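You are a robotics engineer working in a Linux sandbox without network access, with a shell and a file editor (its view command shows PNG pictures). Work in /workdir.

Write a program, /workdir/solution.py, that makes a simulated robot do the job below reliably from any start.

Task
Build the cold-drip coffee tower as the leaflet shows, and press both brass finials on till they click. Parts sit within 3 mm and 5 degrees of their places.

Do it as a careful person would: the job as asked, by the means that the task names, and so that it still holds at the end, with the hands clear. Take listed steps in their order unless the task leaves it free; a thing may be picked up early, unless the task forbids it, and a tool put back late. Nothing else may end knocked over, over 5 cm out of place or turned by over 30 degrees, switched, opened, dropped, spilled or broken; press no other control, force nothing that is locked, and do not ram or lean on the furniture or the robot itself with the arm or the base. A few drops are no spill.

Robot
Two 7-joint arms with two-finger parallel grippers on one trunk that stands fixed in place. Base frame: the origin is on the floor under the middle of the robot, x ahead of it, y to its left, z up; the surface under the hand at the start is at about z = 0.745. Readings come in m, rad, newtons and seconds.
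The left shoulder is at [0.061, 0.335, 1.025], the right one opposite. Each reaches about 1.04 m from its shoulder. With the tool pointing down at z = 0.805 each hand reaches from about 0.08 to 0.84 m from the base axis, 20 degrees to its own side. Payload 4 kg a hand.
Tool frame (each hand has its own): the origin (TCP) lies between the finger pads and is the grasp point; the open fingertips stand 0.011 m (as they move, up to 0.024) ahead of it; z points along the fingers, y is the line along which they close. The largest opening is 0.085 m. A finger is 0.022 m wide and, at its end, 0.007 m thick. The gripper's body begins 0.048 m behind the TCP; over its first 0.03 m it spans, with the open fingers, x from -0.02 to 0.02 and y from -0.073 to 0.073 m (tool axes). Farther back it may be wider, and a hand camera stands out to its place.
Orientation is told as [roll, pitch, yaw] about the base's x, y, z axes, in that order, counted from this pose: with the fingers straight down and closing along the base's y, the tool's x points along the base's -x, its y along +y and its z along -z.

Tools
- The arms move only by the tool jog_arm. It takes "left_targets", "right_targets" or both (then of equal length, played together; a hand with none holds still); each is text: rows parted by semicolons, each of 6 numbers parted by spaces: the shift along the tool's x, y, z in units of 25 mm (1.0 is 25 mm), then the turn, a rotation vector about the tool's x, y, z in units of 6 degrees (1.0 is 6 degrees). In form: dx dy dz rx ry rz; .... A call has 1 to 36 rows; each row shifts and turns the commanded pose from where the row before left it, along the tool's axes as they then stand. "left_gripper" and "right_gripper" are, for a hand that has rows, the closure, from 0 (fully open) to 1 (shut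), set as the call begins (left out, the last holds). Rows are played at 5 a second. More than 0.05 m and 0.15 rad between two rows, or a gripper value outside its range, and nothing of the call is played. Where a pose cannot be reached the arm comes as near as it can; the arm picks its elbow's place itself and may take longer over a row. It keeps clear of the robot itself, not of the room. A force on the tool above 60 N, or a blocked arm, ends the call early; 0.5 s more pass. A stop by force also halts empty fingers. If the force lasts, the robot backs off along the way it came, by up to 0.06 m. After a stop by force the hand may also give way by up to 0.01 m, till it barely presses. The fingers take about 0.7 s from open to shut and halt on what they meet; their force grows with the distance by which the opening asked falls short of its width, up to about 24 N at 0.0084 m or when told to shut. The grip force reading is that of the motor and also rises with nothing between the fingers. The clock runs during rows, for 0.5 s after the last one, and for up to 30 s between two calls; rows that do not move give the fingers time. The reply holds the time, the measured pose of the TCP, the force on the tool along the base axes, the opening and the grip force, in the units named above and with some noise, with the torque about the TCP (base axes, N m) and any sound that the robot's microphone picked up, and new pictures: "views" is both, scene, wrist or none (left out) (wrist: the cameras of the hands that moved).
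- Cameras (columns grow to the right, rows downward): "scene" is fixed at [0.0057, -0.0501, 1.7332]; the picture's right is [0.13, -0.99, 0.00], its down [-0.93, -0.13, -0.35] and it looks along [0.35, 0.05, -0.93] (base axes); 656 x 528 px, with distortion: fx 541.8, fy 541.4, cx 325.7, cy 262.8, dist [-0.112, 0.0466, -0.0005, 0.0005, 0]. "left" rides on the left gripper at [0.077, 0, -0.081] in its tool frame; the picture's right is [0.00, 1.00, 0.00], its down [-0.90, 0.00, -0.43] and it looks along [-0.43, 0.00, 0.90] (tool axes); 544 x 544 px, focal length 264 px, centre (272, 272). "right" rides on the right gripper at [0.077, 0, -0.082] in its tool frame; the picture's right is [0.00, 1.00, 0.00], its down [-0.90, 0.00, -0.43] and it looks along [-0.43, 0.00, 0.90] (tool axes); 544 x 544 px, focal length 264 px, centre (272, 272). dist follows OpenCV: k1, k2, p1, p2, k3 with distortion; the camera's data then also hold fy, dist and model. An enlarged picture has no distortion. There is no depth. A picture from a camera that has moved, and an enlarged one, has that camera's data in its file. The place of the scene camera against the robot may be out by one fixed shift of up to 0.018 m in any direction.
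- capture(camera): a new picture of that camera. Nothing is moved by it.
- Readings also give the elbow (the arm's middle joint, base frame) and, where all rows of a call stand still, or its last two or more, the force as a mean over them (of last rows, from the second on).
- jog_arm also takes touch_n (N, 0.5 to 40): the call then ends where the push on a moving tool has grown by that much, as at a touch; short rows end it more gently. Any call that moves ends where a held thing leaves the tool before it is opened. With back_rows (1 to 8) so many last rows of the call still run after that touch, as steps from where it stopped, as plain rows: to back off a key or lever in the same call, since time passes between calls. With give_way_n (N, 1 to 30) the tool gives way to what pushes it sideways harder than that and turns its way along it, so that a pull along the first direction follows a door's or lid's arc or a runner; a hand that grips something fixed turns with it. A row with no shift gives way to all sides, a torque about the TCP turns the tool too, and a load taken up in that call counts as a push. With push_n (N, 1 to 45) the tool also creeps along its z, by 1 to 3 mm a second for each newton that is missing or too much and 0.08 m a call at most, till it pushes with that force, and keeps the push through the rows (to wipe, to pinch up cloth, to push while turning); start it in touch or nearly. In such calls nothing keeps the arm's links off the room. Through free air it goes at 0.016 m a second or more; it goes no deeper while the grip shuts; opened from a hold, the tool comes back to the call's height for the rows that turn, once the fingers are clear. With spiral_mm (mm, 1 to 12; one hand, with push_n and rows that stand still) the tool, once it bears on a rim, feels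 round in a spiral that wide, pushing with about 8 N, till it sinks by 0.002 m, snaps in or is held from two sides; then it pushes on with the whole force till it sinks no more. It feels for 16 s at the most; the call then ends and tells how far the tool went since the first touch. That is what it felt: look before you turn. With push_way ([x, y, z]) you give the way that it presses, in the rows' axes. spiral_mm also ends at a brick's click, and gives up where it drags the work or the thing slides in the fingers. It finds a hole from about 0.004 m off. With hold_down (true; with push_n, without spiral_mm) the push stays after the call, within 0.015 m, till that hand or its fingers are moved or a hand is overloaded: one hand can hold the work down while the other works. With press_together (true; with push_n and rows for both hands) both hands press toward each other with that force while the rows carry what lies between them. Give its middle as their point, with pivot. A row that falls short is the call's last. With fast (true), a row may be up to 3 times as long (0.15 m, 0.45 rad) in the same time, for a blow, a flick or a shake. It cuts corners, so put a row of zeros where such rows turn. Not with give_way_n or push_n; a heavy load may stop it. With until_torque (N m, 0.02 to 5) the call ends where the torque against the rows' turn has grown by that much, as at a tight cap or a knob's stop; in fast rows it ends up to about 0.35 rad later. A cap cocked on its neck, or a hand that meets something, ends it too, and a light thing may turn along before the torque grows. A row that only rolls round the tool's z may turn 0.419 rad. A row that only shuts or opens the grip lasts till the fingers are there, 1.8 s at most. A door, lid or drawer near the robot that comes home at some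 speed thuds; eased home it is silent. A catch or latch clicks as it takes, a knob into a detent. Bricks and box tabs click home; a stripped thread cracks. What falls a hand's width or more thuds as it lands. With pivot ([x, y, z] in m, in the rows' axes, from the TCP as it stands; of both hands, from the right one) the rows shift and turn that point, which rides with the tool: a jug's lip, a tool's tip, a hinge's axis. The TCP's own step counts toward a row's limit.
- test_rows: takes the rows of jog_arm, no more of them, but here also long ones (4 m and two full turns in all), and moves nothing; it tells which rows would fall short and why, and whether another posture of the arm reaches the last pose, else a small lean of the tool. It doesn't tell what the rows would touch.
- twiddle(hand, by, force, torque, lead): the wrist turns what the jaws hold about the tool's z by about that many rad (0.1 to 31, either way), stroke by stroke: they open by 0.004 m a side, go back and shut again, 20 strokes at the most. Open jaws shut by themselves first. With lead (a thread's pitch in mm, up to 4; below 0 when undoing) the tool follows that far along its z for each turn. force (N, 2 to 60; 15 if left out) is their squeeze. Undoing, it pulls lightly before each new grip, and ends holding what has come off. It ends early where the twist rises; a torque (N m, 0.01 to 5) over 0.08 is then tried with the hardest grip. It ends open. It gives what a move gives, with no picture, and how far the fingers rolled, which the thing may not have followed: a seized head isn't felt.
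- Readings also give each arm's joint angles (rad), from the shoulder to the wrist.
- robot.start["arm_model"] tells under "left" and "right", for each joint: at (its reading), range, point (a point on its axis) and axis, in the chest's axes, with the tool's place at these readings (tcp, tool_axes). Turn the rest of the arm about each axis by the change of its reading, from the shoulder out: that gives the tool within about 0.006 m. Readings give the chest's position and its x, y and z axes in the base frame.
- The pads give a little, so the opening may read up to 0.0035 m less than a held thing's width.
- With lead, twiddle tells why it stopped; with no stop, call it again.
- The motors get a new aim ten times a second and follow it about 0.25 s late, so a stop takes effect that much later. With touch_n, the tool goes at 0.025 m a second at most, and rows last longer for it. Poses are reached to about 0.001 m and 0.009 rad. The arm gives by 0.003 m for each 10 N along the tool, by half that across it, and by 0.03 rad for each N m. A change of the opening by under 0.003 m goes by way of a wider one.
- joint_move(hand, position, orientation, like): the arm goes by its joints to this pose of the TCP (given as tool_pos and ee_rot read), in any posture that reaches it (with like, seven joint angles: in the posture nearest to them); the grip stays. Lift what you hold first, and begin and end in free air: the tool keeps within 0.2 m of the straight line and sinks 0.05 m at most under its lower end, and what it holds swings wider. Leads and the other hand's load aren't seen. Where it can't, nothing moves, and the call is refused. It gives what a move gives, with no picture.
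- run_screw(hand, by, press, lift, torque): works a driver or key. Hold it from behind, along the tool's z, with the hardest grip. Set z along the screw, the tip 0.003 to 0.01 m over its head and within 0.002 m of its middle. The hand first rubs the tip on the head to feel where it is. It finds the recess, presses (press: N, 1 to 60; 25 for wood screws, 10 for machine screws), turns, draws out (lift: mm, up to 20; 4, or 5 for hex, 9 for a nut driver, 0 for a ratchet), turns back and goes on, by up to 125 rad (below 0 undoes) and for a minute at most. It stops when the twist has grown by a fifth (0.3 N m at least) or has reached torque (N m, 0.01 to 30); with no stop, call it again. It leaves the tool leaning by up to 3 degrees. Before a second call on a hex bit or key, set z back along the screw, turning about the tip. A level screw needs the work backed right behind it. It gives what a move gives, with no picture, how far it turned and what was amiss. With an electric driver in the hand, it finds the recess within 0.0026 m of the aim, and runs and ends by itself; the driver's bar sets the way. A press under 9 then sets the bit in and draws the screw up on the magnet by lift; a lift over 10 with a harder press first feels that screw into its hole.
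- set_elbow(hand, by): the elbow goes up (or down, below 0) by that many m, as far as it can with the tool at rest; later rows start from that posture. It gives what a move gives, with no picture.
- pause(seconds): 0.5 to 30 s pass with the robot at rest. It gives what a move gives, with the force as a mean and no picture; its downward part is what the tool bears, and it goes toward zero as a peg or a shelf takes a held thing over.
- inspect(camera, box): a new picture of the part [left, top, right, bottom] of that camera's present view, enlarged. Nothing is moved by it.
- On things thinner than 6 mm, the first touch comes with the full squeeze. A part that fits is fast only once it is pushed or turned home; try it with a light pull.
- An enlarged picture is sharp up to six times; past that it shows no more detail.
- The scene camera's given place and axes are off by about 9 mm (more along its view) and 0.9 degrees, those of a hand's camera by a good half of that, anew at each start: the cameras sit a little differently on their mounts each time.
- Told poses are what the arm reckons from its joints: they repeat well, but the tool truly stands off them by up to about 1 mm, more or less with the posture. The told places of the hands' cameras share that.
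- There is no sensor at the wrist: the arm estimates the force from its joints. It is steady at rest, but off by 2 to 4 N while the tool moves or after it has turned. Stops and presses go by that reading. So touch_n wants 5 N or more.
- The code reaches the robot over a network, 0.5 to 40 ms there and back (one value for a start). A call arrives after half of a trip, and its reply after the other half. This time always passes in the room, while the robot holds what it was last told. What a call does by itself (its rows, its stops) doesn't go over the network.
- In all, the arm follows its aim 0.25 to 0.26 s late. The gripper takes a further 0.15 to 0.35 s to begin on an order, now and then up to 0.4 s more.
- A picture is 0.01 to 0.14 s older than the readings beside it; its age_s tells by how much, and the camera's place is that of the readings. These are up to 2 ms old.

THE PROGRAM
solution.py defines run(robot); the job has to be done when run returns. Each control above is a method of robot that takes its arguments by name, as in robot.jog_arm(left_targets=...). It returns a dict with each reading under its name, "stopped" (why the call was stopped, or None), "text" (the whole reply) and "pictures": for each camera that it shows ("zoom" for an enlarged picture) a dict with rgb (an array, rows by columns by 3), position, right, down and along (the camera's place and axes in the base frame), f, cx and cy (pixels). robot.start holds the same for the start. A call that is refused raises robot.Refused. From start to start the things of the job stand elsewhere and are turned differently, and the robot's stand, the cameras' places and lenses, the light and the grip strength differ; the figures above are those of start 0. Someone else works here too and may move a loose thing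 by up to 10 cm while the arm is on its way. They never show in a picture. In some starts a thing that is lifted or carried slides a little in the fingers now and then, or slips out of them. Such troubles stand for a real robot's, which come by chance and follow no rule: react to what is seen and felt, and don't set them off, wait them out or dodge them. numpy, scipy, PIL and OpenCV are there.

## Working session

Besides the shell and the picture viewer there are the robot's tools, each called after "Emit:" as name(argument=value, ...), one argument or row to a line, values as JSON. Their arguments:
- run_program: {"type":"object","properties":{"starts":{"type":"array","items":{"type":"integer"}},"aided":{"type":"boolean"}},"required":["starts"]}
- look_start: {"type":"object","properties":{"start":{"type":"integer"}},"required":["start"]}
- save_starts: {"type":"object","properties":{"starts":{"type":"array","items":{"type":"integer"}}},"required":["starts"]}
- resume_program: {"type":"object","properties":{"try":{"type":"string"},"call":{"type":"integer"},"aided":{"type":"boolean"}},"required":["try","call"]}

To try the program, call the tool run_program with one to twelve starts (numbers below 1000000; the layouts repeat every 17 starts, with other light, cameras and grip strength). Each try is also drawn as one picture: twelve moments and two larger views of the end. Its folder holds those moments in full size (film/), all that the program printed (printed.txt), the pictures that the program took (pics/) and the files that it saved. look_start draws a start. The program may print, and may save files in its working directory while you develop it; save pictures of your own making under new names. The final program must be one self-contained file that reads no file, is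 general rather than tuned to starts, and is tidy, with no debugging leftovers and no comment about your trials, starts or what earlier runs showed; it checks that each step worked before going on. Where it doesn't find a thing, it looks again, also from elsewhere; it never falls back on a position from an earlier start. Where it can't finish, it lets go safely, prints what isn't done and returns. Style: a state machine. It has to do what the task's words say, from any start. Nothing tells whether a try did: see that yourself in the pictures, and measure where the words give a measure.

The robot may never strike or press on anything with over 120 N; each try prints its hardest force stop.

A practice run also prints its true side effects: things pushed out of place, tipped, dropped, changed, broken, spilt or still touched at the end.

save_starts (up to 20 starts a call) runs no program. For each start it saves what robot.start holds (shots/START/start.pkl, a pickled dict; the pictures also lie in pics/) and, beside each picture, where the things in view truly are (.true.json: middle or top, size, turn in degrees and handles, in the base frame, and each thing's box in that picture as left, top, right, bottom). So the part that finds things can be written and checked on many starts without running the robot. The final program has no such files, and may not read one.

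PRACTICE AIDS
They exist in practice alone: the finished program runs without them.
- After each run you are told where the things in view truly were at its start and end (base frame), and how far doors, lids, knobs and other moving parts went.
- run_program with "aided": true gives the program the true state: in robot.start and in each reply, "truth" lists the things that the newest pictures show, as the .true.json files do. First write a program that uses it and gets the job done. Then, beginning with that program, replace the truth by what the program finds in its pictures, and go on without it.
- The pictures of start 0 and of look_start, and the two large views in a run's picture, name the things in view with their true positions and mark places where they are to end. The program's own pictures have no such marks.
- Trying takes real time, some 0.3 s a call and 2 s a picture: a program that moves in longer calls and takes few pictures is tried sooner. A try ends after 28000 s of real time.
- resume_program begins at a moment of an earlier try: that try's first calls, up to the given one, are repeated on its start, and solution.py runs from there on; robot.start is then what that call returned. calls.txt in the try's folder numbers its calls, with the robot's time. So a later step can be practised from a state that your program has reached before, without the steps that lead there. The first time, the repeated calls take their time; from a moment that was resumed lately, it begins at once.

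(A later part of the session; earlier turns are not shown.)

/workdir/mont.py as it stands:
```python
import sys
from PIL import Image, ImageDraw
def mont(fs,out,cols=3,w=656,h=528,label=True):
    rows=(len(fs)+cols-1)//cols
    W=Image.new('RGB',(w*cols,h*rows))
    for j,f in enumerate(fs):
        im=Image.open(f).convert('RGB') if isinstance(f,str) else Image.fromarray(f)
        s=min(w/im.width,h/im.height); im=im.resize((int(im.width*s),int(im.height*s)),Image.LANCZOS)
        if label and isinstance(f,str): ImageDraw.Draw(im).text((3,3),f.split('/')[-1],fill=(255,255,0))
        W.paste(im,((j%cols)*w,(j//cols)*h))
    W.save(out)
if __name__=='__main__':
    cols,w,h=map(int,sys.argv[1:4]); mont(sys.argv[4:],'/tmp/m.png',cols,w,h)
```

```bash
cd /workdir && ls && wc -l src/* exp/* && cat src/a_geometry.py src/b_parts.py
```

```text
exp
mont.py
pics
runs
shots
solution.py
src
start0
truthlib.py
  148 src/a_geometry.py
  118 src/b_parts.py
  168 src/c_arm.py
  195 src/d_vision.py
  149 src/e_world.py
   16 exp/acc.py
   17 exp/aid.py
   31 exp/base0.py
   18 exp/calib.py
   10 exp/close.py
    7 exp/data.py
   18 exp/dev.py
   60 exp/dims.py
   47 exp/gather.py
  611 exp/gather_v1.py
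   31 exp/iktest.py
   17 exp/ortho.py
 1661 total
"""Builds the cold-drip coffee tower of the leaflet with two arms and their hand cameras.

Poses are 4 x 4 matrices in the base frame; lengths are metres, angles radians.
"""
import itertools
from dataclasses import dataclass, field

import cv2
import numpy as np
from scipy import ndimage
from scipy.spatial.transform import Rotation


# ---------------------------------------------------------------- geometry

UP = np.array([0.0, 0.0, 1.0])
TOOL_DOWN = np.diag([-1.0, 1.0, -1.0])
DEG = np.pi / 180


class Setback(Exception):
    """A step did not work out; the state machine decides what comes next."""


def unit(v):
    v = np.asarray(v, float)
    return v / np.maximum(np.linalg.norm(v, axis=-1, keepdims=True), 1e-12)


def turn(vector):
    return cv2.Rodrigues(np.asarray(vector, float))[0]


def turn_of(axes):
    return Rotation.from_matrix(axes).as_rotvec()


def frame(origin=(0, 0, 0), axes=None):
    pose = np.eye(4)
    pose[:3, 3] = origin
    if axes is not None:
        pose[:3, :3] = axes
    return pose


def inverse(pose):
    return frame(-pose[:3, :3].T @ pose[:3, 3], pose[:3, :3].T)


def place(pose, points):
    return np.asarray(points, float) @ pose[:3, :3].T + pose[:3, 3]


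def shifted(pose, by):
    return frame(pose[:3, 3] + by, pose[:3, :3])


def axes_along(axis):
    """Axes whose z is the given direction and whose y is level."""
    z = unit(axis)
    y = np.cross(UP, z)
    y = unit(y) if np.linalg.norm(y) > 1e-6 else np.array([0.0, 1.0, 0.0])
    return np.column_stack([np.cross(y, z), y, z])


def tool_axes(heading, lean, camera_above=True):
    """Tool axes with a level closing line; the fingers lean from the vertical toward the heading."""
    z = np.array([np.sin(lean) * np.cos(heading), np.sin(lean) * np.sin(heading), -np.cos(lean)])
    y = np.array([-np.sin(heading), np.cos(heading), 0.0]) * (-1 if camera_above else 1)
    return np.column_stack([np.cross(y, z), y, z])


def angle_between(a, b):
    return float(np.arccos(np.clip(unit(a) @ unit(b), -1, 1)))


def gap(a, b):
    """Distance and angle between two poses."""
    return (float(np.linalg.norm(a[:3, 3] - b[:3, 3])),
            float(np.linalg.norm(turn_of(a[:3, :3].T @ b[:3, :3]))))


def between(a, b, shares):
    """Poses at these shares of the straight way from a to b."""
    shares = np.asarray(shares, float)[:, None]
    poses = np.tile(np.eye(4), (len(shares), 1, 1))
    poses[:, :3, :3] = a[:3, :3] @ Rotation.from_rotvec(shares * turn_of(a[:3, :3].T @ b[:3, :3])).as_matrix()
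    poses[:, :3, 3] = a[:3, 3] + shares * (b[:3, 3] - a[:3, 3])
    return poses


def subdivide(start, waypoints, step, swing):
    """The way through the waypoints in pieces no longer than step and swing."""
    pieces = []
    for goal in waypoints:
        distance, angle = gap(start, goal)
        count = max(1, int(np.ceil(max(distance / step, angle / swing))))
        pieces.append(between(start, goal, np.arange(1, count + 1) / count))
        start = goal
    return np.concatenate(pieces)


@dataclass
class Solid:
    """A box (three half sizes) or a cylinder along z (radius, half length) about its pose."""
    pose: np.ndarray
    half: tuple

    def moved(self, pose):
        return Solid(pose @ self.pose, self.half)

    def distance(self, points):
        local = np.abs((points - self.pose[:3, 3]) @ self.pose[:3, :3])
        if len(self.half) == 2:
            local = np.stack([np.hypot(local[..., 0], local[..., 1]), local[..., 2]], -1)
        local -= self.half
        return np.linalg.norm(np.maximum(local, 0), axis=-1) + np.minimum(local.max(-1), 0)


def box(x, y, z):
    """The box that spans these three ranges."""
    spans = np.array([x, y, z], float)
    return Solid(frame(spans.mean(1)), tuple(np.abs(np.diff(spans)[:, 0]) / 2))


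def drum(radius, low, high, x=0.0, y=0.0):
    return Solid(frame((x, y, (low + high) / 2)), (radius, (high - low) / 2))


def rod_between(a, b, radius):
    return Solid(frame((a + b) / 2, axes_along(b - a)), (radius, np.linalg.norm(b - a) / 2 + radius))


def clearance(solids, centres, radii, enough=0.05):
    """The least gap, up to enough, between the solids and each row of spheres in centres (rows, spheres, 3)."""
    middle = centres.mean(1)
    extent = (np.linalg.norm(centres - middle[:, None], axis=-1) + radii).max(1)
    least = np.full(len(centres), float(enough))
    for solid in solids:
        near = np.flatnonzero(solid.distance(middle) - extent < least)
        if len(near):
            least[near] = np.minimum(least[near], (solid.distance(centres[near]) - radii).min(1))
    return least


def carried(poses, spheres):
    """Centres of the spheres (rows of x, y, z, radius) as they ride on each of the poses."""
    return np.einsum('nij,pj->npi', poses[:, :3, :3], spheres[:, :3]) + poses[:, None, :3, 3]


# ---------------------------------------------------------------- parts

@dataclass
class Lathe:
    """A turned body; its profile runs as (radius, height) in mm from the underside round to the top."""
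    profile: list
    colour: str
    at: tuple = (0.0, 0.0)

    def __post_init__(self):
        self.profile = np.array(self.profile, float) / 1000

    def drums(self, pick):
        """Stacked cylinders round (pick = max) or within (pick = min) the body."""
        return [drum(pick(r0, r1), z0, z1, *self.at)
                for (r0, z0), (r1, z1) in zip(self.profile, self.profile[1:]) if z1 > z0]


@dataclass
class Slab:
    """A box, by its three ranges in mm."""
    spans: list
    colour: str

    def __post_init__(self):
        self.spans = np.array(self.spans, float) / 1000


class Kind:
    """The shape of a part: its origin lies in the middle of its underside, z points up."""

    def __init__(self, name, bodies, holes=(), **traits):
        self.name, self.holes = name, holes
        self.lathes = [b for b in bodies if isinstance(b, Lathe)]
        self.slabs = [b for b in bodies if isinstance(b, Slab)]
        boxes = [box(*slab.spans) for slab in self.slabs]
        self.solids = boxes + [d for lathe in self.lathes for d in lathe.drums(max)]
        self.opaque = boxes + [d for lathe in self.lathes if lathe.colour != 'glass' and lathe.profile[0, 0] == 0
                               for d in lathe.drums(min)]
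        self.round = not self.slabs
        self.skin = self.surface_points()
        self.height = self.skin[:, 2].max()
        self.radius = np.hypot(*self.skin[:, :2].T).max()
        self.__dict__.update(traits)

    def surface_points(self):
        points = []
        for slab in self.slabs:
            points += itertools.product(*[np.linspace(a, b, 2 + int((b - a) / 0.016)) for a, b in slab.spans])
        for lathe in self.lathes:
            for (r0, z0), (r1, z1) in zip(lathe.profile, lathe.profile[1:]):
                for share in np.linspace(0, 1, 2 + int((z1 - z0) / 0.02)) if z1 > z0 else ():
                    r, z = r0 + share * (r1 - r0), z0 + share * (z1 - z0)
                    points += [(lathe.at[0] + r * np.cos(a), lathe.at[1] + r * np.sin(a), z)
                               for a in np.linspace(0, 2 * np.pi, 16 if r > 0.015 else 8, endpoint=False)]
        return np.unique(np.round(points, 5), axis=0)


def pin(low, high, at=(0.0, 0.0)):
    return Lathe([(0, low), (5, low), (5, high - 1.5), (3.5, high), (0, high)], 'brass', at)


def pillar(name, length, colour):
    return Kind(name, [Lathe([(0, 0), (12, 0), (12, length), (0, length)], colour), pin(length, length + 26)])


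def tube(inner, outer, low, high, colour, at=(0.0, 0.0)):
    return Lathe([(inner, low), (outer, low), (outer, high), (inner, high), (inner, low)], colour, at)


PIN_SPAN = 0.075
FOOT = Kind('slate foot', [Slab([(-60, 60), (-105, 105), (0, 20)], 'slate'), tube(31.2, 35.3, 20, 25, 'brass'),
                           pin(20, 36, (0, PIN_SPAN)), pin(20, 36, (0, -PIN_SPAN))])
BOARD = Kind('parts board', [
    Slab([(-150, 150), (-350, 350), (0, 12)], 'beige'),
    Slab([(-111, -89), (-318, -262), (105, 110)], 'beige'),
    Slab([(-111, -89), (-318, -312), (12, 105)], 'beige'), Slab([(-111, -89), (-268, -262), (12, 105)], 'beige'),
    tube(14.5, 19.5, 12, 38, 'beige', (0.0, 0.29)), tube(14.5, 19.5, 12, 38, 'beige', (0.10, -0.30)),
    *[Lathe([(0, 12), (4, 12), (4, 22), (0, 22)], 'beige', (0.0, y)) for y in (-0.16, -0.22)]])
CARAFE = Kind('carafe', [
    Lathe([(0, 0), (28.5, 0), (30, 2), (30, 66), (27.5, 76), (21, 88), (24.3, 101)], 'glass'),
    Lathe([(30.3, 38.3), (30.3, 58)], 'teal')])
DARK_PILLAR = pillar('long dark pillar', 125, 'walnut')
PALE_PILLAR = pillar('short pale pillar', 100, 'beige')
SHELF = Kind('tower shelf', [Slab([(-28, 28), (-97, 97), (0, 10)], 'walnut')],
             holes=[(0, y, z, r) for z in (0, 0.010) for y, r in ((0, 0.0154), (PIN_SPAN, 0.0057), (-PIN_SPAN, 0.0057))])
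BREWER = Kind('short brew cylinder', [
    Lathe([(0, 0), (2.5, 0), (3.8, 1.5), (3.8, 12)], 'glass'),
    Lathe([(0, 12), (13, 12), (14.5, 13.5), (14.5, 24), (26, 24), (26, 32), (0, 32)], 'black'),
    tube(23, 25.9, 32, 74, 'glass')])
SPREADER = Kind('drip spreader', [
    Lathe([(0, 0), (22, 0), (22, 6), (26, 6), (26, 9), (7, 9), (7, 22), (4.2, 26), (0, 26)], 'steel')])
FINIAL = Kind('brass finial', [Lathe([(0, 0), (11, 0), (11, 20), (6, 25), (0, 25)], 'brass')], holes=[(0, 0, 0, 0.0067), (0, 0, 0, 0.0052)])
TANK = Kind('tall water tank', [
    Lathe([(0, 0), (2.5, 0), (3.8, 1.5), (3.8, 12)], 'brass'),
    Lathe([(0, 12), (13, 12), (14.5, 13.5), (14.5, 24), (30, 24), (30, 32), (0, 32)], 'black'),
    tube(27, 29.9, 32, 119, 'glass')])
LID = Kind('tank lid', [Lathe([(0, 0), (26, 0), (26, 7), (30, 7), (30, 19), (0, 19)], 'teal')],
           holes=[(0, 0, 0, 0.004), (0, 0, 0.019, 0.0055)])
VALVE = Kind('drip valve rod', [
    Lathe([(0, 0), (3, 0), (3, 96)], 'brass'),
    Lathe([(0, 96), (9, 96), (9, 112), (7.2, 114), (0, 114)], 'black')])


@dataclass(eq=False)
class Thing:
    """A part and where it is believed to be."""
    kind: Kind
    pose: np.ndarray
    built: bool = False

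    def solids(self):
        return [solid.moved(self.pose) for solid in self.kind.solids]

    def middle(self):
        return place(self.pose, (0, 0, self.kind.height / 2))
```

```bash
cd /workdir && cat src/c_arm.py src/d_vision.py
```

```text
# ---------------------------------------------------------------- arms

WIDEST = 0.085
HOME_JOINTS = np.array([0.0, -0.15, 0.0, 1.75, 0.0, 1.10, 0.0])
ROW_SHIFT, ROW_TURN, MOST_ROWS = 0.025, 6 * DEG, 36


def fingertip(opening):
    """How far the fingertips stand ahead of the TCP; the fingers swing on a parallelogram."""
    return np.sqrt(0.057 ** 2 - (opening / 2 - 0.005) ** 2) - 0.0325


def hand_spheres(opening, margin=0.0):
    """The hand's outline in the tool frame; all but the fingers' ends are grown by the margin."""
    half, tip = opening / 2, fingertip(opening)
    ends, body = [], []
    for side in (-1, 1):
        for x, y, back in itertools.product((-0.011, 0, 0.011), (0, 0.012), np.linspace(0, 0.036, 6)):
            ends.append((x, side * (half + y), tip - back, 0.0))
        knuckle = np.array([side * (half + 0.018), tip - 0.05])
        crank = np.array([side * (0.055 + 0.11 * opening), -0.075 - 0.24 * opening])
        for share in np.linspace(0, 1, 4):
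            body.append((0, *(knuckle + share * (crank - knuckle)), 0.014))
            y, z = (1 - share) * np.array([side * (half + 0.009), tip - 0.046]) + share * np.array([side * 0.013, -0.088])
            body += [(x, y, z, 0.008) for x in (-0.012, 0.012)]
        body += [(0, side * 0.022, z, 0.023) for z in (-0.072, -0.094)]
        body.append((0.06, side * 0.028, -0.165, 0.025))
    body += [(0, 0, -0.07, 0.022), (0.082, 0, -0.107, 0.025), (0.055, 0, -0.125, 0.013), (0.06, 0, -0.165, 0.025),
             (-0.044, 0, -0.098, 0.022), (-0.044, 0, -0.118, 0.022)]
    body += [(0.028 * np.cos(a), 0.028 * np.sin(a), -0.117, 0.013) for a in np.arange(8) * np.pi / 4]
    body += [(0, 0, z, 0.043) for z in np.linspace(-0.14, -0.27, 6)]
    return np.vstack([ends, np.array(body) + [0, 0, 0, margin]])


def hand_covers(opening, margin=0.002):
    """Convex pieces (corners in the tool frame) that cover what the hand hides from its own camera."""
    half, tip = opening / 2, fingertip(opening)
    pieces = [((-0.02, 0.02), (-0.044, 0.044), (-0.085, -0.048))]
    for side in (-1, 1):
        pieces += [((-0.011, 0.011), sorted((side * half, side * (half + 0.014))), (tip - 0.04, tip)),
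                   ((-0.02, 0.02), sorted((side * min(half, 0.013), side * (half + 0.035))), (-0.085, tip - 0.05)),
                   ((-0.02, 0.02), sorted((side * half, side * (half + 0.028))), (tip - 0.06, tip - 0.037))]
    return [np.array(list(itertools.product(*[(a - margin, b + margin) for a, b in spans]))) for spans in pieces]


class Chain:
    """The kinematics of one arm, for many postures at once."""
    LINK_RADII = np.array([0.06, 0.06, 0.06, 0.078, 0.055, 0.052, 0.052, 0.068])
    END_MARGINS = np.array([0.3, 0.15, 0.3, 0.05, 0.3, 0.05, 0.15])

    def __init__(self, model, chest):
        self.rest = np.array(model['at'])
        self.low, self.high = np.array(model['range']).T
        self.points = place(chest, model['point'])
        self.axes = unit(model['axis']) @ chest[:3, :3].T
        self.tool = chest @ frame(model['tcp'], turn(turn_of(np.array(model['tool_axes']).T)))
        self.cross = np.array([np.cross(np.eye(3), axis) for axis in self.axes])

    def forward(self, joints):
        """Tool poses, and a point on and the direction of each joint's axis."""
        count = len(joints)
        moved = np.tile(np.eye(4), (count, 1, 1))
        points, axes = np.empty((count, 7, 3)), np.empty((count, 7, 3))
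        for i, angle in enumerate((joints - self.rest).T[:, :, None, None]):
            points[:, i] = moved[:, :3, :3] @ self.points[i] + moved[:, :3, 3]
            axes[:, i] = moved[:, :3, :3] @ self.axes[i]
            spin = np.eye(3) + np.sin(angle) * self.cross[i] + (1 - np.cos(angle)) * (self.cross[i] @ self.cross[i])
            moved[:, :3, :3] = moved[:, :3, :3] @ spin
            moved[:, :3, 3] = points[:, i] - moved[:, :3, :3] @ self.points[i]
        return moved @ self.tool, points, axes

    def follow(self, joints, ways):
        """Postures along the ways (steps, rows, 4, 4) with the least joint motion, as the arm picks them.

        Also gives each posture's reserve: how far it stays from the joints' ends and from full stretch.
        """
        postures, reserves = [], []
        for goal in ways:
            for _ in range(3):
                tool, points, axes = self.forward(joints)
                error = np.hstack([goal[:, :3, 3] - tool[:, :3, 3],
                                   np.cross(tool[:, :3, :3], goal[:, :3, :3], axis=1).sum(2) / 2])
                rates = np.concatenate([np.cross(axes, tool[:, None, :3, 3] - points), axes], 2)
                step = rates @ np.linalg.solve(rates.transpose(0, 2, 1) @ rates + 1e-5 * np.eye(6), error[..., None])
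                joints = joints + np.clip(step[..., 0], -0.3, 0.3)
            to_ends = np.minimum(joints - self.low, self.high - joints) - self.END_MARGINS
            reserve = np.minimum(to_ends.min(1), joints[:, 3] - 0.3)
            postures.append(joints)
            reserves.append(np.where(np.linalg.norm(error, axis=1) < 0.004, reserve, -1.0))
        return np.array(postures), np.array(reserves)

    def links(self, joints):
        """Centres of the spheres that cover upper arm, elbow, forearm and wrist."""
        points = self.forward(joints)[1]
        shoulder, elbow, wrist = points[:, 1], points[:, 3], points[:, 5]
        return np.stack([shoulder + s * (elbow - shoulder) for s in (0.4, 0.6, 0.8, 1)] +
                        [elbow + s * (wrist - elbow) for s in (0.25, 0.5, 0.75, 1)], 1)


class Arm:
    """One arm with its gripper: keeps the commanded pose and turns ways into rows."""

    def __init__(self, robot, name):
        self.robot, self.name = robot, name
        start = robot.start
        self.chain = Chain(start['arm_model'][name], frame(start['chest position'], np.array(start['chest axes']).T))
        self.home = self.chain.forward(HOME_JOINTS[None])[0][0]
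        self.shoulder = self.chain.points[1]
        self.read(start)
        self.aim = self.pose

    def read(self, reply):
        def reading(key):
            return np.array(reply[f'{self.name}_{key}'], float)
        self.pose = frame(reading('tool_pos'), Rotation.from_euler('xyz', reading('ee_rot')).as_matrix() @ TOOL_DOWN)
        self.joints, self.force, self.opening = reading('joint angles'), reading('ft_force'), float(reading('opening'))
        self.stopped, self.text = reply['stopped'], reply['text']

    def rows(self, poses):
        rows, last = [], self.aim
        for pose in poses:
            step = inverse(last) @ pose
            rows.append(' '.join(f'{v:.5f}' for v in (*step[:3, 3] / ROW_SHIFT, *turn_of(step[:3, :3]) / ROW_TURN)))
            last = pose
        return {f'{self.name}_targets': '; '.join(rows)}

    def play(self, poses, **options):
        """Plays the poses as rows; False if the robot ended a call early."""
        for first in range(0, len(poses), MOST_ROWS):
            part = poses[first:first + MOST_ROWS]
            self.read(self.robot.jog_arm(**self.rows(part), **options))
            distance, angle = gap(part[-1], self.pose)
            self.aim = self.pose if self.stopped or distance > 0.0015 or angle > 0.012 else part[-1]
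            if self.stopped:
                return False
        return True

    def move(self, waypoints, step=0.035, swing=0.12, rest=2, **options):
        poses = list(subdivide(self.aim, waypoints, step, swing))
        return self.play(poses + poses[-1:] * rest, **options)

    def grip(self, opening, rest=4):
        closure = float(np.clip(1 - opening / WIDEST, 0, 1))
        return self.play([self.aim] * rest, **{f'{self.name}_gripper': closure})

    def reaches(self, waypoints):
        """Whether the robot itself finds the way playable."""
        try:
            reply = self.robot.test_rows(**self.rows(subdivide(self.aim, waypoints, 1.0, 1.0)))
        except self.robot.Refused:
            return False
        return 'fall short' not in reply['text']

    def unwind(self):
        """Goes by the joints to the home pose in the home posture."""
        orientation = Rotation.from_matrix(self.home[:3, :3] @ TOOL_DOWN).as_euler('xyz')
        self.read(self.robot.joint_move(hand=self.name, position=self.home[:3, 3].tolist(),
                                        orientation=orientation.tolist(), like=HOME_JOINTS.tolist()))
        self.aim = self.home if gap(self.home, self.pose)[0] < 0.0015 else self.pose

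    def solids(self):
        """This arm as an obstacle for the other one."""
        points = self.chain.forward(self.joints[None])[1][0]
        camera, tip = place(self.pose, [(0.05, 0, -0.13), (0, 0, -0.05)])
        return [rod_between(points[1], points[3], 0.075), rod_between(points[3], points[5], 0.07),
                rod_between(points[5], tip, 0.075), rod_between(camera, tip, 0.06)]


# ---------------------------------------------------------------- pictures and model fitting

def nudge(values):
    """A pose from three shifts and a rotation vector."""
    return frame(values[:3], turn(values[3:6]))


def blocked(solids, points, eye):
    """Which of the points a solid hides from the eye."""
    hidden = np.zeros(len(points), bool)
    if not len(points):
        return hidden
    middle = points.mean(0)
    extent = np.linalg.norm(points - middle, axis=1).max()
    sight = middle + np.linspace(0, 1, 12)[:, None] * (eye - middle)
    for solid in solids:
        if solid.distance(sight).min() > extent + np.linalg.norm(eye - middle) / 20:
            continue
        start = (points - solid.pose[:3, 3]) @ solid.pose[:3, :3]
        ray = (eye - points) @ solid.pose[:3, :3] + 1e-9
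        half = np.array(solid.half) - 0.0004
        flats = half if len(half) == 3 else half[[0, 0, 1]]
        ends = (np.array([-flats, flats])[:, None] - start) / ray
        enter, leave = ends.min(0).max(1), ends.max(0).min(1)
        if len(half) == 2:
            a, b = (ray[:, :2] ** 2).sum(1), (ray[:, :2] * start[:, :2]).sum(1)
            root = np.sqrt(np.maximum(b * b - a * ((start[:, :2] ** 2).sum(1) - half[0] ** 2), 0))
            enter, leave = np.maximum(enter, (-b - root) / a), np.minimum(leave, (-b + root) / a)
        hidden |= (leave > np.maximum(enter, 0) + 1e-6) & (enter < 1)
    return hidden


def ring(at, radius, height, spacing):
    """Points round a level circle, and their outward directions."""
    angles = np.linspace(0, 2 * np.pi, max(8, int(2 * np.pi * radius / spacing)), endpoint=False)
    outward = np.column_stack([np.cos(angles), np.sin(angles), 0 * angles])
    return np.array([*at, height]) + radius * outward, outward


def stations(a, b, spacing):
    count = max(1, round(np.linalg.norm(b - a) / spacing))
    return a + (np.arange(count)[:, None] + 0.5) / count * (b - a)


def lathe_edges(lathe, eye, spacing):
    """The rims that face the eye, and the two contour lines of each wall."""
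    corners, glass = lathe.profile, lathe.colour == 'glass'
    runs = unit(np.diff(corners, axis=0))
    closed = np.allclose(corners[0], corners[-1])
    for i, (radius, height) in enumerate(corners[:len(corners) - closed]):
        faces = [runs[j] for j in (i - 1, i) if (0 <= j or closed) and j < len(runs)]
        if radius == 0 or (len(faces) == 2 and faces[0] @ faces[1] > 0.9):
            continue
        points, outward = ring(lathe.at, radius, height, spacing)
        facing = [((dz * outward - dr * UP) * (eye - points)).sum(1) > 0 for dr, dz in faces]
        convex = faces[0][0] * faces[-1][1] - faces[0][1] * faces[-1][0] >= 0
        seen = (np.any if convex else np.all)(facing, 0) | glass
        yield points[seen], np.cross(UP, outward[seen])
    offset = eye[:2] - lathe.at
    for a, b, (dr, dz) in zip(corners, corners[1:], runs):
        cosine = (a[0] + dr / dz * (eye[2] - a[1])) / (np.hypot(*offset) + 1e-9) if dz > 0 else 2
        for side in (-1, 1) if abs(cosine) < 1 else ():
            angle = np.arctan2(offset[1], offset[0]) + side * np.arccos(cosine)
            ends = [np.array([lathe.at[0] + r * np.cos(angle), lathe.at[1] + r * np.sin(angle), z]) for r, z in (a, b)]
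            points = stations(*ends, spacing)
            yield points, np.tile(unit(ends[1] - ends[0]), (len(points), 1))


def slab_edges(slab, eye, spacing):
    facing = np.column_stack([eye < slab.spans[:, 0], eye > slab.spans[:, 1]])
    for along, first, second in itertools.product(range(3), range(2), range(2)):
        i, j = (along + 1) % 3, (along + 2) % 3
        if facing[i, first] or facing[j, second]:
            ends = np.zeros((2, 3))
            ends[:, along], ends[:, i], ends[:, j] = slab.spans[along], slab.spans[i, first], slab.spans[j, second]
            points = stations(*ends, spacing)
            yield points, np.tile(np.eye(3)[along], (len(points), 1))


def outline(kind, eye, spacing):
    """Points on the edges of a kind that show from the eye, with their directions; all in the part's frame."""
    edges = [edge for lathe in kind.lathes for edge in lathe_edges(lathe, eye, spacing)]
    edges += [edge for slab in kind.slabs for edge in slab_edges(slab, eye, spacing)]
    for x, y, height, radius in kind.holes:
        if (eye[2] - height) * (height - kind.height / 2) > 0:
            points, outward = ring((x, y), radius, height, spacing / 2)
            edges.append((points, np.cross(UP, outward)))
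    points, directions = (np.concatenate(column) for column in zip(*edges))
    seen = ~blocked(kind.opaque, points, eye)
    return points[seen], directions[seen]


class Lens:
    """What is learnt about a hand camera: how it really sits on its mount, and what it takes for grey."""

    def __init__(self):
        self.seat = np.eye(4)
        self.grey = np.zeros(2)


class View:
    """A picture of a hand camera, as lightness and two colour channels (red - green, green - blue, all in logs)."""

    def __init__(self, picture, lens, tool, covers):
        axes = np.column_stack([picture['right'], picture['down'], picture['along']])
        self.told, self.lens, self.tool = frame(picture['position'], turn(turn_of(axes))), lens, tool
        self.f, self.centre = picture['f'], np.array([picture['cx'], picture['cy']]) - 0.5
        logs = np.log(cv2.GaussianBlur(np.asarray(picture['rgb'], np.float32), (0, 0), 0.9) + 12)
        self.image = cv2.transform(logs, np.array([[0.3, 0.5, 0.2], [1, -1, 0], [0, 1, -1]], np.float32))
        self.noise = float(np.median(np.linalg.norm(self.image[:, 2:] - self.image[:, :-2], axis=2))) / 2
        self.free = np.ones(self.image.shape[:2], np.uint8)
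        for corners in covers:
            seen = place(inverse(self.pose) @ tool, corners)
            seen[:, 2] = np.maximum(seen[:, 2], 0.01)
            cv2.fillConvexPoly(self.free, cv2.convexHull(self.pixels(seen).astype(np.int32)), 0)

    @property
    def pose(self):
        return self.told @ self.lens.seat

    def pixels(self, seen):
        """Pixels of points that are given in the camera's frame."""
        return self.f * seen[..., :2] / np.maximum(seen[..., 2:], 1e-3) + self.centre

    def project(self, points):
        return self.pixels(place(inverse(self.pose), points))

    def shows(self, pixels):
        column, row = np.rint(np.moveaxis(pixels, -1, 0)).astype(int)
        height, width = self.free.shape
        inside = (column > 2) & (column < width - 3) & (row > 2) & (row < height - 3)
        return inside & (self.free[row.clip(0, height - 1), column.clip(0, width - 1)] > 0)

    def edges(self, kind, relative, spacing, blockers):
        """The visible edge points of a part at this pose in the camera's frame, their pixels and normals."""
        points, directions = outline(kind, inverse(relative)[:3, 3], spacing)
        seen = place(relative, points)
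        pixels = self.pixels(seen)
        run = (self.pixels(seen + 1e-4 * directions @ relative[:3, :3].T) - pixels) * seen[:, 2:] / self.f / 1e-4
        keep = self.shows(pixels) & (np.linalg.norm(run, axis=1) > 0.25)
        keep[keep] = ~blocked(blockers, place(self.pose, seen[keep]), self.pose[:3, 3])
        return points[keep], pixels[keep], unit(run[keep]) @ [[0, 1], [-1, 0]]

    def crossings(self, pixels, normals, span):
        """Offsets (pixels) and strengths (0 to 1) of the clearest edges along each normal."""
        steps = np.arange(-span - 2, span + 3.0)
        grid = (pixels[:, None, None] + steps[:, None, None] * normals[:, None, None] +
                np.arange(-4, 5, 2.0)[:, None] * (normals @ [[0, 1], [-1, 0]])[:, None, None]).astype(np.float32)
        profile = cv2.remap(self.image, grid.reshape(len(pixels), -1, 2), None, cv2.INTER_LINEAR,
                            borderMode=cv2.BORDER_REPLICATE).reshape(*grid.shape[:3], 3).mean(2)
        slope = np.linalg.norm(profile[:, 2:] - profile[:, :-2], axis=2) / 2
        before, peak, after = slope[:, :-2], slope[:, 1:-1], slope[:, 2:]
        offsets = steps[2:-2] + (before - after) / np.minimum(2 * (before + after - 2 * peak), -1e-9)
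        excess = np.maximum(peak - 0.8 * self.noise, 0)
        strengths = np.where((peak >= before) & (peak > after), excess / (excess + 1.5 * self.noise + 0.002), 0)
        best = np.argsort(-strengths, axis=1)[:, :5]
        return np.take_along_axis(offsets, best, 1), np.take_along_axis(strengths, best, 1)


def fit(kind, views, relative, spread, reaches, blockers=(), start=None):
    """Fits parameters so that the kind's edges fall on edges in the views.

    relative(parameters, view) is the part's pose in that camera's frame; spread says how far each parameter
    may lie from zero. Gives the parameters and the support: the share of the edges that were found in place.
    """
    spread = np.asarray(spread, float)
    values = np.zeros(len(spread)) if start is None else np.array(start, float)
    spacing, support = np.clip(kind.radius / 12, 0.001, 0.004), 0.0
    for reach in reaches:
        rows = []
        for view in views:
            points, pixels, normals = view.edges(kind, relative(values, view), spacing, blockers)
            if len(points) < 5:
                continue
            scale = place(relative(values, view), points)[:, 2:] / view.f
            rates = [((view.pixels(place(relative(values + step, view), points)) - pixels) * normals).sum(1) / 1e-5
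                     for step in 1e-5 * np.eye(len(values))]
            offsets, strengths = view.crossings(pixels, normals, int(2.5 * reach / scale.mean()) + 3)
            rows.append((np.column_stack(rates) * scale, offsets * scale, strengths, np.maximum(reach, 0.8 * scale)))
        if not rows:
            return values, 0.0
        rates, offsets, strengths, width = (np.concatenate(column) for column in zip(*rows))
        change = np.zeros(len(values))
        for _ in range(6):
            pull = strengths ** 2 * np.exp(-0.5 * ((offsets - (rates @ change)[:, None]) / width) ** 2)
            total = pull.sum(1)
            weighted = rates.T * (total / (total + 0.15) / width[:, 0] ** 2 / 8)
            change = np.linalg.solve(weighted @ rates + np.diag(spread ** -2.0),
                                     weighted @ ((pull * offsets).sum(1) / (total + 1e-9)) - values / spread ** 2)
        values = values + change
        miss = (offsets - (rates @ change)[:, None]) / np.maximum(width, 0.0005)
        support = float((strengths * np.exp(-0.5 * miss ** 2)).max(1).mean())
    return values, support
```

```bash
cd /workdir && cat src/e_world.py exp/aid.py exp/gather.py exp/dev.py exp/calib.py
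```

```text
# ---------------------------------------------------------------- the work place and ways through it

TRUNK = [box((-0.25, 0.19), (-0.47, 0.47), (0.5, 0.77)), drum(0.11, 0.7, 1.75, -0.09, 0.0),
         box((-0.25, 0.06), (-0.2, 0.2), (1.55, 1.9))]
ROOM = [box((-0.21, 0.62), (-0.67, 0.67), (-0.1, 0.0)), box((-1, 1), (-1.0, -0.64), (-1, 2)),
        box((0.58, 1.0), (-1, 1), (-1, 2))]
LINK_MARGIN, BODY_MARGIN, WAY_MARGIN = 0.025, 0.005, 0.012


class World:
    """What is known of the table: the board, the leaflet and the parts."""

    def __init__(self):
        self.board = None
        self.leaflet = []
        self.things = []

    def solids(self, without=()):
        room = [solid.moved(self.board.pose) for solid in ROOM]
        things = [solid for thing in self.things if thing not in without for solid in thing.solids()]
        return room + self.board.solids() + self.leaflet + things

    def opaque(self, without=()):
        return self.leaflet + [solid.moved(thing.pose) for thing in [self.board] + self.things
                               if thing not in without for solid in thing.kind.opaque]


class Pilot:
    """Finds and drives clear ways for one arm, with or without a part in its hand."""

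    def __init__(self, arm, other, world):
        self.arm, self.other, self.world = arm, other, world
        self.load, self.hold = None, None
        self.trail = []

    def obstacles(self, without=()):
        return self.world.solids((self.load, *without)) + self.other.solids() + TRUNK

    def spheres(self):
        spheres = hand_spheres(self.arm.opening, BODY_MARGIN)
        if self.load is None:
            return spheres
        skin = place(self.hold, self.load.kind.skin)
        return np.vstack([spheres, np.column_stack([skin, np.zeros(len(skin))])])

    def slack(self, joints, ways, solids):
        """How freely the arm passes each pose of the ways (steps, rows): 1 is ample, under 0 is too tight."""
        chain = self.arm.chain
        postures, reserves = chain.follow(joints, ways)
        room = clearance(solids, chain.links(postures.reshape(-1, 7)), chain.LINK_RADII, 0.15).reshape(reserves.shape)
        column = drum(0.06, 0.7, self.arm.shoulder[2] + 0.05, *self.arm.shoulder[:2])
        own = np.min([column.distance(ways[..., :3, 3] - back * ways[..., :3, 2]) for back in (0, 0.1, 0.2, 0.31)], 0)
        return np.min([reserves / 0.45, (room - LINK_MARGIN) / 0.1, (own - 0.1) / 0.1, np.ones_like(own)], 0)

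    def slack_from_home(self, stations, without=()):
        """For rows of poses that are passed in turn: the least slack when the arm comes from home."""
        stations = np.asarray(stations)
        if not len(stations):
            return np.zeros(0)
        lead = np.stack([between(self.arm.home, pose, np.arange(1, 11) / 10) for pose in stations[:, 0]], 1)
        joints = self.arm.chain.follow(np.tile(HOME_JOINTS, (len(stations), 1)), lead)[0][-1]
        return self.slack(joints, stations.transpose(1, 0, 2, 3), self.obstacles(without)).min(0)

    def route_slack(self, routes, solids):
        """The least slack on each route from here on; a tight spot at the very start does not count."""
        ways = [subdivide(self.arm.aim, [self.arm.aim, *route], 0.035, 0.14) for route in routes]
        steps = np.arange(max(map(len, ways)))
        ways = np.stack([way[np.minimum(steps, len(way) - 1)] for way in ways], 1)
        slack = self.slack(np.tile(self.arm.joints, (len(routes), 1)), ways, solids)
        allowance = np.maximum(0, 0.1 - slack[0]) * (steps < 8)[:, None]
        return (slack + allowance).min(0)

    def routes(self, goal):
        start, home = self.arm.aim, self.arm.home
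        top = max(start[2, 3], goal[2, 3])

        def raised(pose, height):
            return shifted(pose, UP * max(0.0, height - pose[2, 3]))

        def backed(pose, height):
            return raised(shifted(pose, -0.07 * pose[:3, 2]), height)
        routes = [[goal]]
        for height, (leave, enter) in itertools.product(top + np.array([0, 0.06, 0.14, 0.25]),
                                                        itertools.product((raised, backed), repeat=2)):
            first, last = leave(start, height), enter(goal, height)
            routes += [[first, last, goal], [first, raised(home, height), last, goal]]
            if leave is enter:
                routes.append([first, frame((first[:3, 3] + last[:3, 3]) / 2, home[:3, :3]), last, goal])
        if goal is home and len(self.trail) < 20:
            routes.append(self.trail[::-1] + [home])
        return routes

    def find_route(self, goal, then=()):
        """The best clear route to the goal after which the poses in then are still in reach, or None."""
        solids, spheres, start = self.obstacles(), self.spheres(), self.arm.aim

        def room(poses):
            return clearance(solids, carried(poses, spheres), spheres[:, 3], 0.04)
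        least = min(WAY_MARGIN, room(np.array([start, goal])).min() - 0.002)
        ways = sorted(((subdivide(start, route, 0.02, 0.1), route) for route in self.routes(goal)),
                      key=lambda pair: len(pair[0]))
        options = []
        for first in range(0, len(ways), 6):
            gaps = [(room(way), route) for way, route in ways[first:first + 6]]
            clear = [(len(g) + 150 * (0.04 - g).sum(), route) for g, route in gaps if g.min() >= least]
            slacks = self.route_slack([[*route, *then] for _, route in clear], solids) if clear else []
            options += [(cost + 60 * (1 - slack), route) for (cost, route), slack in zip(clear, slacks) if slack > 0]
            if options and min(cost for cost, _ in options) < len(ways[min(first + 6, len(ways) - 1)][0]) + 30:
                break
        options.sort(key=lambda option: option[0])
        return next((route for _, route in options[:5] if self.arm.reaches([*route, *then])), None)

    def drive(self, route, then=()):
        """Follows the route in short stretches; False as soon as the real posture makes the rest too tight."""
        way, solids = list(subdivide(self.arm.aim, route, 0.035, 0.12)), self.obstacles()
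        self.trail += [self.arm.aim, *route[:-1]]
        while way:
            slack = self.route_slack([[*way, *then]], solids)[0]
            if slack < -0.1:
                return False
            count = 30 if slack > 0.8 else 6
            stretch, way = way[:count], way[count:]
            if not self.arm.play(stretch + ([] if way else stretch[-1:] * 2)):
                raise Setback(f'the {self.arm.name} arm was stopped on its way: {self.arm.stopped}')
        return True

    def travel(self, goal, then=(), by_home=True):
        """Goes to the goal, if need be by way of the home posture; False if there is no way."""
        for _ in range(3):
            route = self.find_route(goal, then)
            if route is not None and self.drive(route, then):
                return True
            if route is None:
                if not by_home or self.at_home():
                    break
                self.go_home()
        return False

    def at_home(self):
        return np.abs(self.arm.joints - HOME_JOINTS).max() < 0.15

    def go_home(self):
        if not self.at_home() and not self.travel(self.arm.home, by_home=False):
            self.arm.move([shifted(self.arm.aim, UP * np.clip(1.2 - self.arm.aim[2, 3], 0.05, 0.3))], touch_n=15)
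        if not self.at_home():
            self.arm.unwind()
        self.trail = []

import pickle, time
KINDS={k.name:k for k in (FOOT,BOARD,CARAFE,DARK_PILLAR,PALE_PILLAR,SHELF,BREWER,SPREADER,FINIAL,TANK,LID,VALVE)}
def true_pose(t):
    k=KINDS[t['name']]
    yaw,tilt=np.radians([t['yaw'],t['tilt']])
    if not k.round: R=turn([0,0,yaw+np.pi/2])
    else: R=turn([0,0,yaw])@turn([tilt,0,0])
    return frame(np.array(t['centre'])-R[:,2]*k.height/2,R)
def true_world(truth):
    w=World()
    for t in truth:
        if t['name'] in KINDS and 'board' not in t['name']: w.things.append(Thing(KINDS[t['name']],true_pose(t)))
    foot=[t for t in w.things if t.kind is FOOT][0]
    w.board=Thing(BOARD,shifted(foot.pose,[-0.06,0,-0.012]))
    w.leaflet=[box((0.17,0.4),(-0.1,0.5),(0,0.12)).moved(w.board.pose),box((0.26,0.4),(-0.1,0.5),(0,0.27)).moved(w.board.pose)]
    return w
def run(robot):
    W=true_world(robot.start['truth'])
    L,R=Arm(robot,'left'),Arm(robot,'right')
    P={'left':Pilot(L,R,W),'right':Pilot(R,L,W)}
    meta=[]
    def snap(a,label,box,**kw):
        r=robot.inspect(camera=a.name,box=[int(v) for v in box]); p=dict(r['pictures']['zoom'])
        p['rgb']=cv2.imencode('.png',p['rgb'])[1]
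        meta.append(dict(label=label,hand=a.name,pic=p,tool=a.pose,joints=a.joints,opening=a.opening,**kw))
    def viewpose(target,heading,lean,dist,above=True):
        R=tool_axes(heading*DEG,lean*DEG,above)
        return frame(np.array(target)-R@(np.array([0.077,0,-0.081])+dist*np.array([-0.17,0,0.985])),R)
    def look(p,target,size,wish,label,without=(),**kw):
        s=1 if p.arm.name=='left' else -1
        c=[(abs(h-wish[0])/60+abs(l-wish[1])/15+(d-wish[2])/0.06,s*h,l,d) for h in range(-135,91,15) for l in range(0,91,10) for d in wish[2]+np.array([0,0.04,0.09])]
        c.sort(); c=c[:250]
        poses=np.array([viewpose(target,*x[1:]) for x in c]); sp=p.spheres()
        ok=clearance(p.obstacles(),carried(poses,sp),sp[:,3])>0.02
        eyes=poses[:,:3,3]+poses[:,:3,:3]@[0.077,0,-0.081]
        ray=target+(eyes-target)[:,None]*np.linspace(0.12,1,30)[None,:,None]
        ok&=clearance([s_ for t in W.things if t not in without for s_ in t.solids()]+W.leaflet,ray,np.zeros(30))>0.012
        idx=np.flatnonzero(ok); sl=p.slack_from_home(poses[idx][:,None]); cost=np.array([x[0] for x in c])[idx]+2*(1-sl); idx=idx[np.argsort(cost)][sl[np.argsort(cost)]>0.1]
        for i in idx[:4]:
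            t=time.process_time()
            if p.travel(poses[i]):
                h=max(46,size*264/c[i][3]); snap(p.arm,label,[272-h,200-h,272+h,200+h],**kw); return
            print('no way',label,np.round(c[i],2))
        print('no view',label,wish)
    for p in P.values():
        a=p.arm; a.move([shifted(a.aim,[0,0,max(0,1.10-a.aim[2,3])])]); a.unwind(); a.play([a.aim]*2)
    foot=[t for t in W.things if t.kind is FOOT][0]; B=W.board.pose[:3,3]
    for p in P.values():
        s=1 if p.arm.name=='left' else -1
        snap(p.arm,'home',[0,0,544,544])
        for dx,dy,heading,lean in [(0.02,0.42,0,5),(0.05,0.36,0,35),(0.02,0.22,0,10),(0.05,0.10,-25,30)]:
            look(p,B+[dx,s*dy,0.015],0.31,(heading,lean,0.46),'survey',W.things)
        for wish in [(-30,40,0.28),(-100,35,0.28),(-40,5,0.28),(40,10,0.28),(-50,60,0.28),(-120,10,0.28)]:
            look(p,foot.middle(),0.135,wish,'calib',W.things)
        seen=set()
        for i,t in enumerate(W.things):
            if t is foot or (t.middle()[1]-B[1])*s<0 or (t.kind in seen and t.kind is not FINIAL): continue
            seen.add(t.kind); p.go_home()
            for wish in [(-60,65,0.2),(10,20,0.2)]:
                look(p,t.middle(),max(t.kind.height/2,t.kind.radius)*1.15+0.012,wish,'close',[t],kind=t.kind.name,true=t.pose)
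        p.go_home()
    pickle.dump(dict(meta=meta,truth=robot.start['truth']),open('data.pkl','wb'))
    print('cpu',time.process_time())
import glob,sys,pickle,time
sys.path.insert(0,'/workdir')
for _f in sorted(glob.glob('/workdir/src/*.py'))+['/workdir/exp/aid.py']: exec(compile(open(_f).read(),_f,'exec'))
from mont import mont
np.set_printoptions(precision=2,suppress=True,linewidth=200)
def load(p):
    d=pickle.load(open(p,'rb')); d['lens']={'left':Lens(),'right':Lens()}
    for m in d['meta']:
        m['pic']['rgb']=cv2.imdecode(m['pic']['rgb'],1)
        m['view']=View(m['pic'],d['lens'][m['hand']],m['tool'],hand_covers(m['opening'],0.005)); m['view'].rgb=m['pic']['rgb']
    d['world']=true_world(d['truth'])
    return d
def overlay(view,items,up=1,gain=1.4,spacing=0.002,crop=None):
    im=cv2.resize(np.clip(view.rgb*gain,0,255).astype('u1'),None,fx=up,fy=up,interpolation=cv2.INTER_CUBIC)
    for kind,pose in items:
        _,px,_=view.edges(kind,inverse(view.pose)@pose,spacing,[])
        for u,v in px: cv2.circle(im,(int(((u+.5)*up-.5)*16),int(((v+.5)*up-.5)*16)),12,(255,0,255),-1,cv2.LINE_AA,4)
    return im
exec(open('/workdir/exp/dev.py').read())
def calibrate(d,verbose=True):
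    foot=[t for t in d['world'].things if t.kind is FOOT][0]
    for h in ('left','right'):
        V=[m['view'] for m in d['meta'] if m['hand']==h and m['label']=='calib']
        rel=lambda p,v: inverse(v.told@nudge(p[:6]))@foot.pose@nudge(p[6:])
        t=time.time()
        p,s=fit(FOOT,V,rel,[.005]*3+[.01]*3+[.003,.003,.002,1e-4,1e-4,.02],[.006,.004,.002,.001,.0005,.0005])
        d['lens'][h].seat=nudge(p[:6])
        if verbose:
            print(h,p*1000,round(s,2),round(time.time()-t,2))
            for v in V:
                q,s=fit(FOOT,[v],lambda q,v: inverse(v.pose)@foot.pose@nudge(p[6:])@nudge(np.r_[q[:3],0,0,q[3]]),[.005]*3+[.02],[.001,.0005,.0003]); print('   ',q*1000,round(s,2))
if __name__=='__main__':
    for f in sys.argv[1:]:
        d=load(f); calibrate(d)
    foot=[t for t in d['world'].things if t.kind is FOOT][0]
    mont([overlay(m['view'],[(FOOT,foot.pose)],2)[200:900,100:1000] for m in d['meta'] if m['label']=='calib'][7:11:3],'/tmp/m.png',2,900,700)
```

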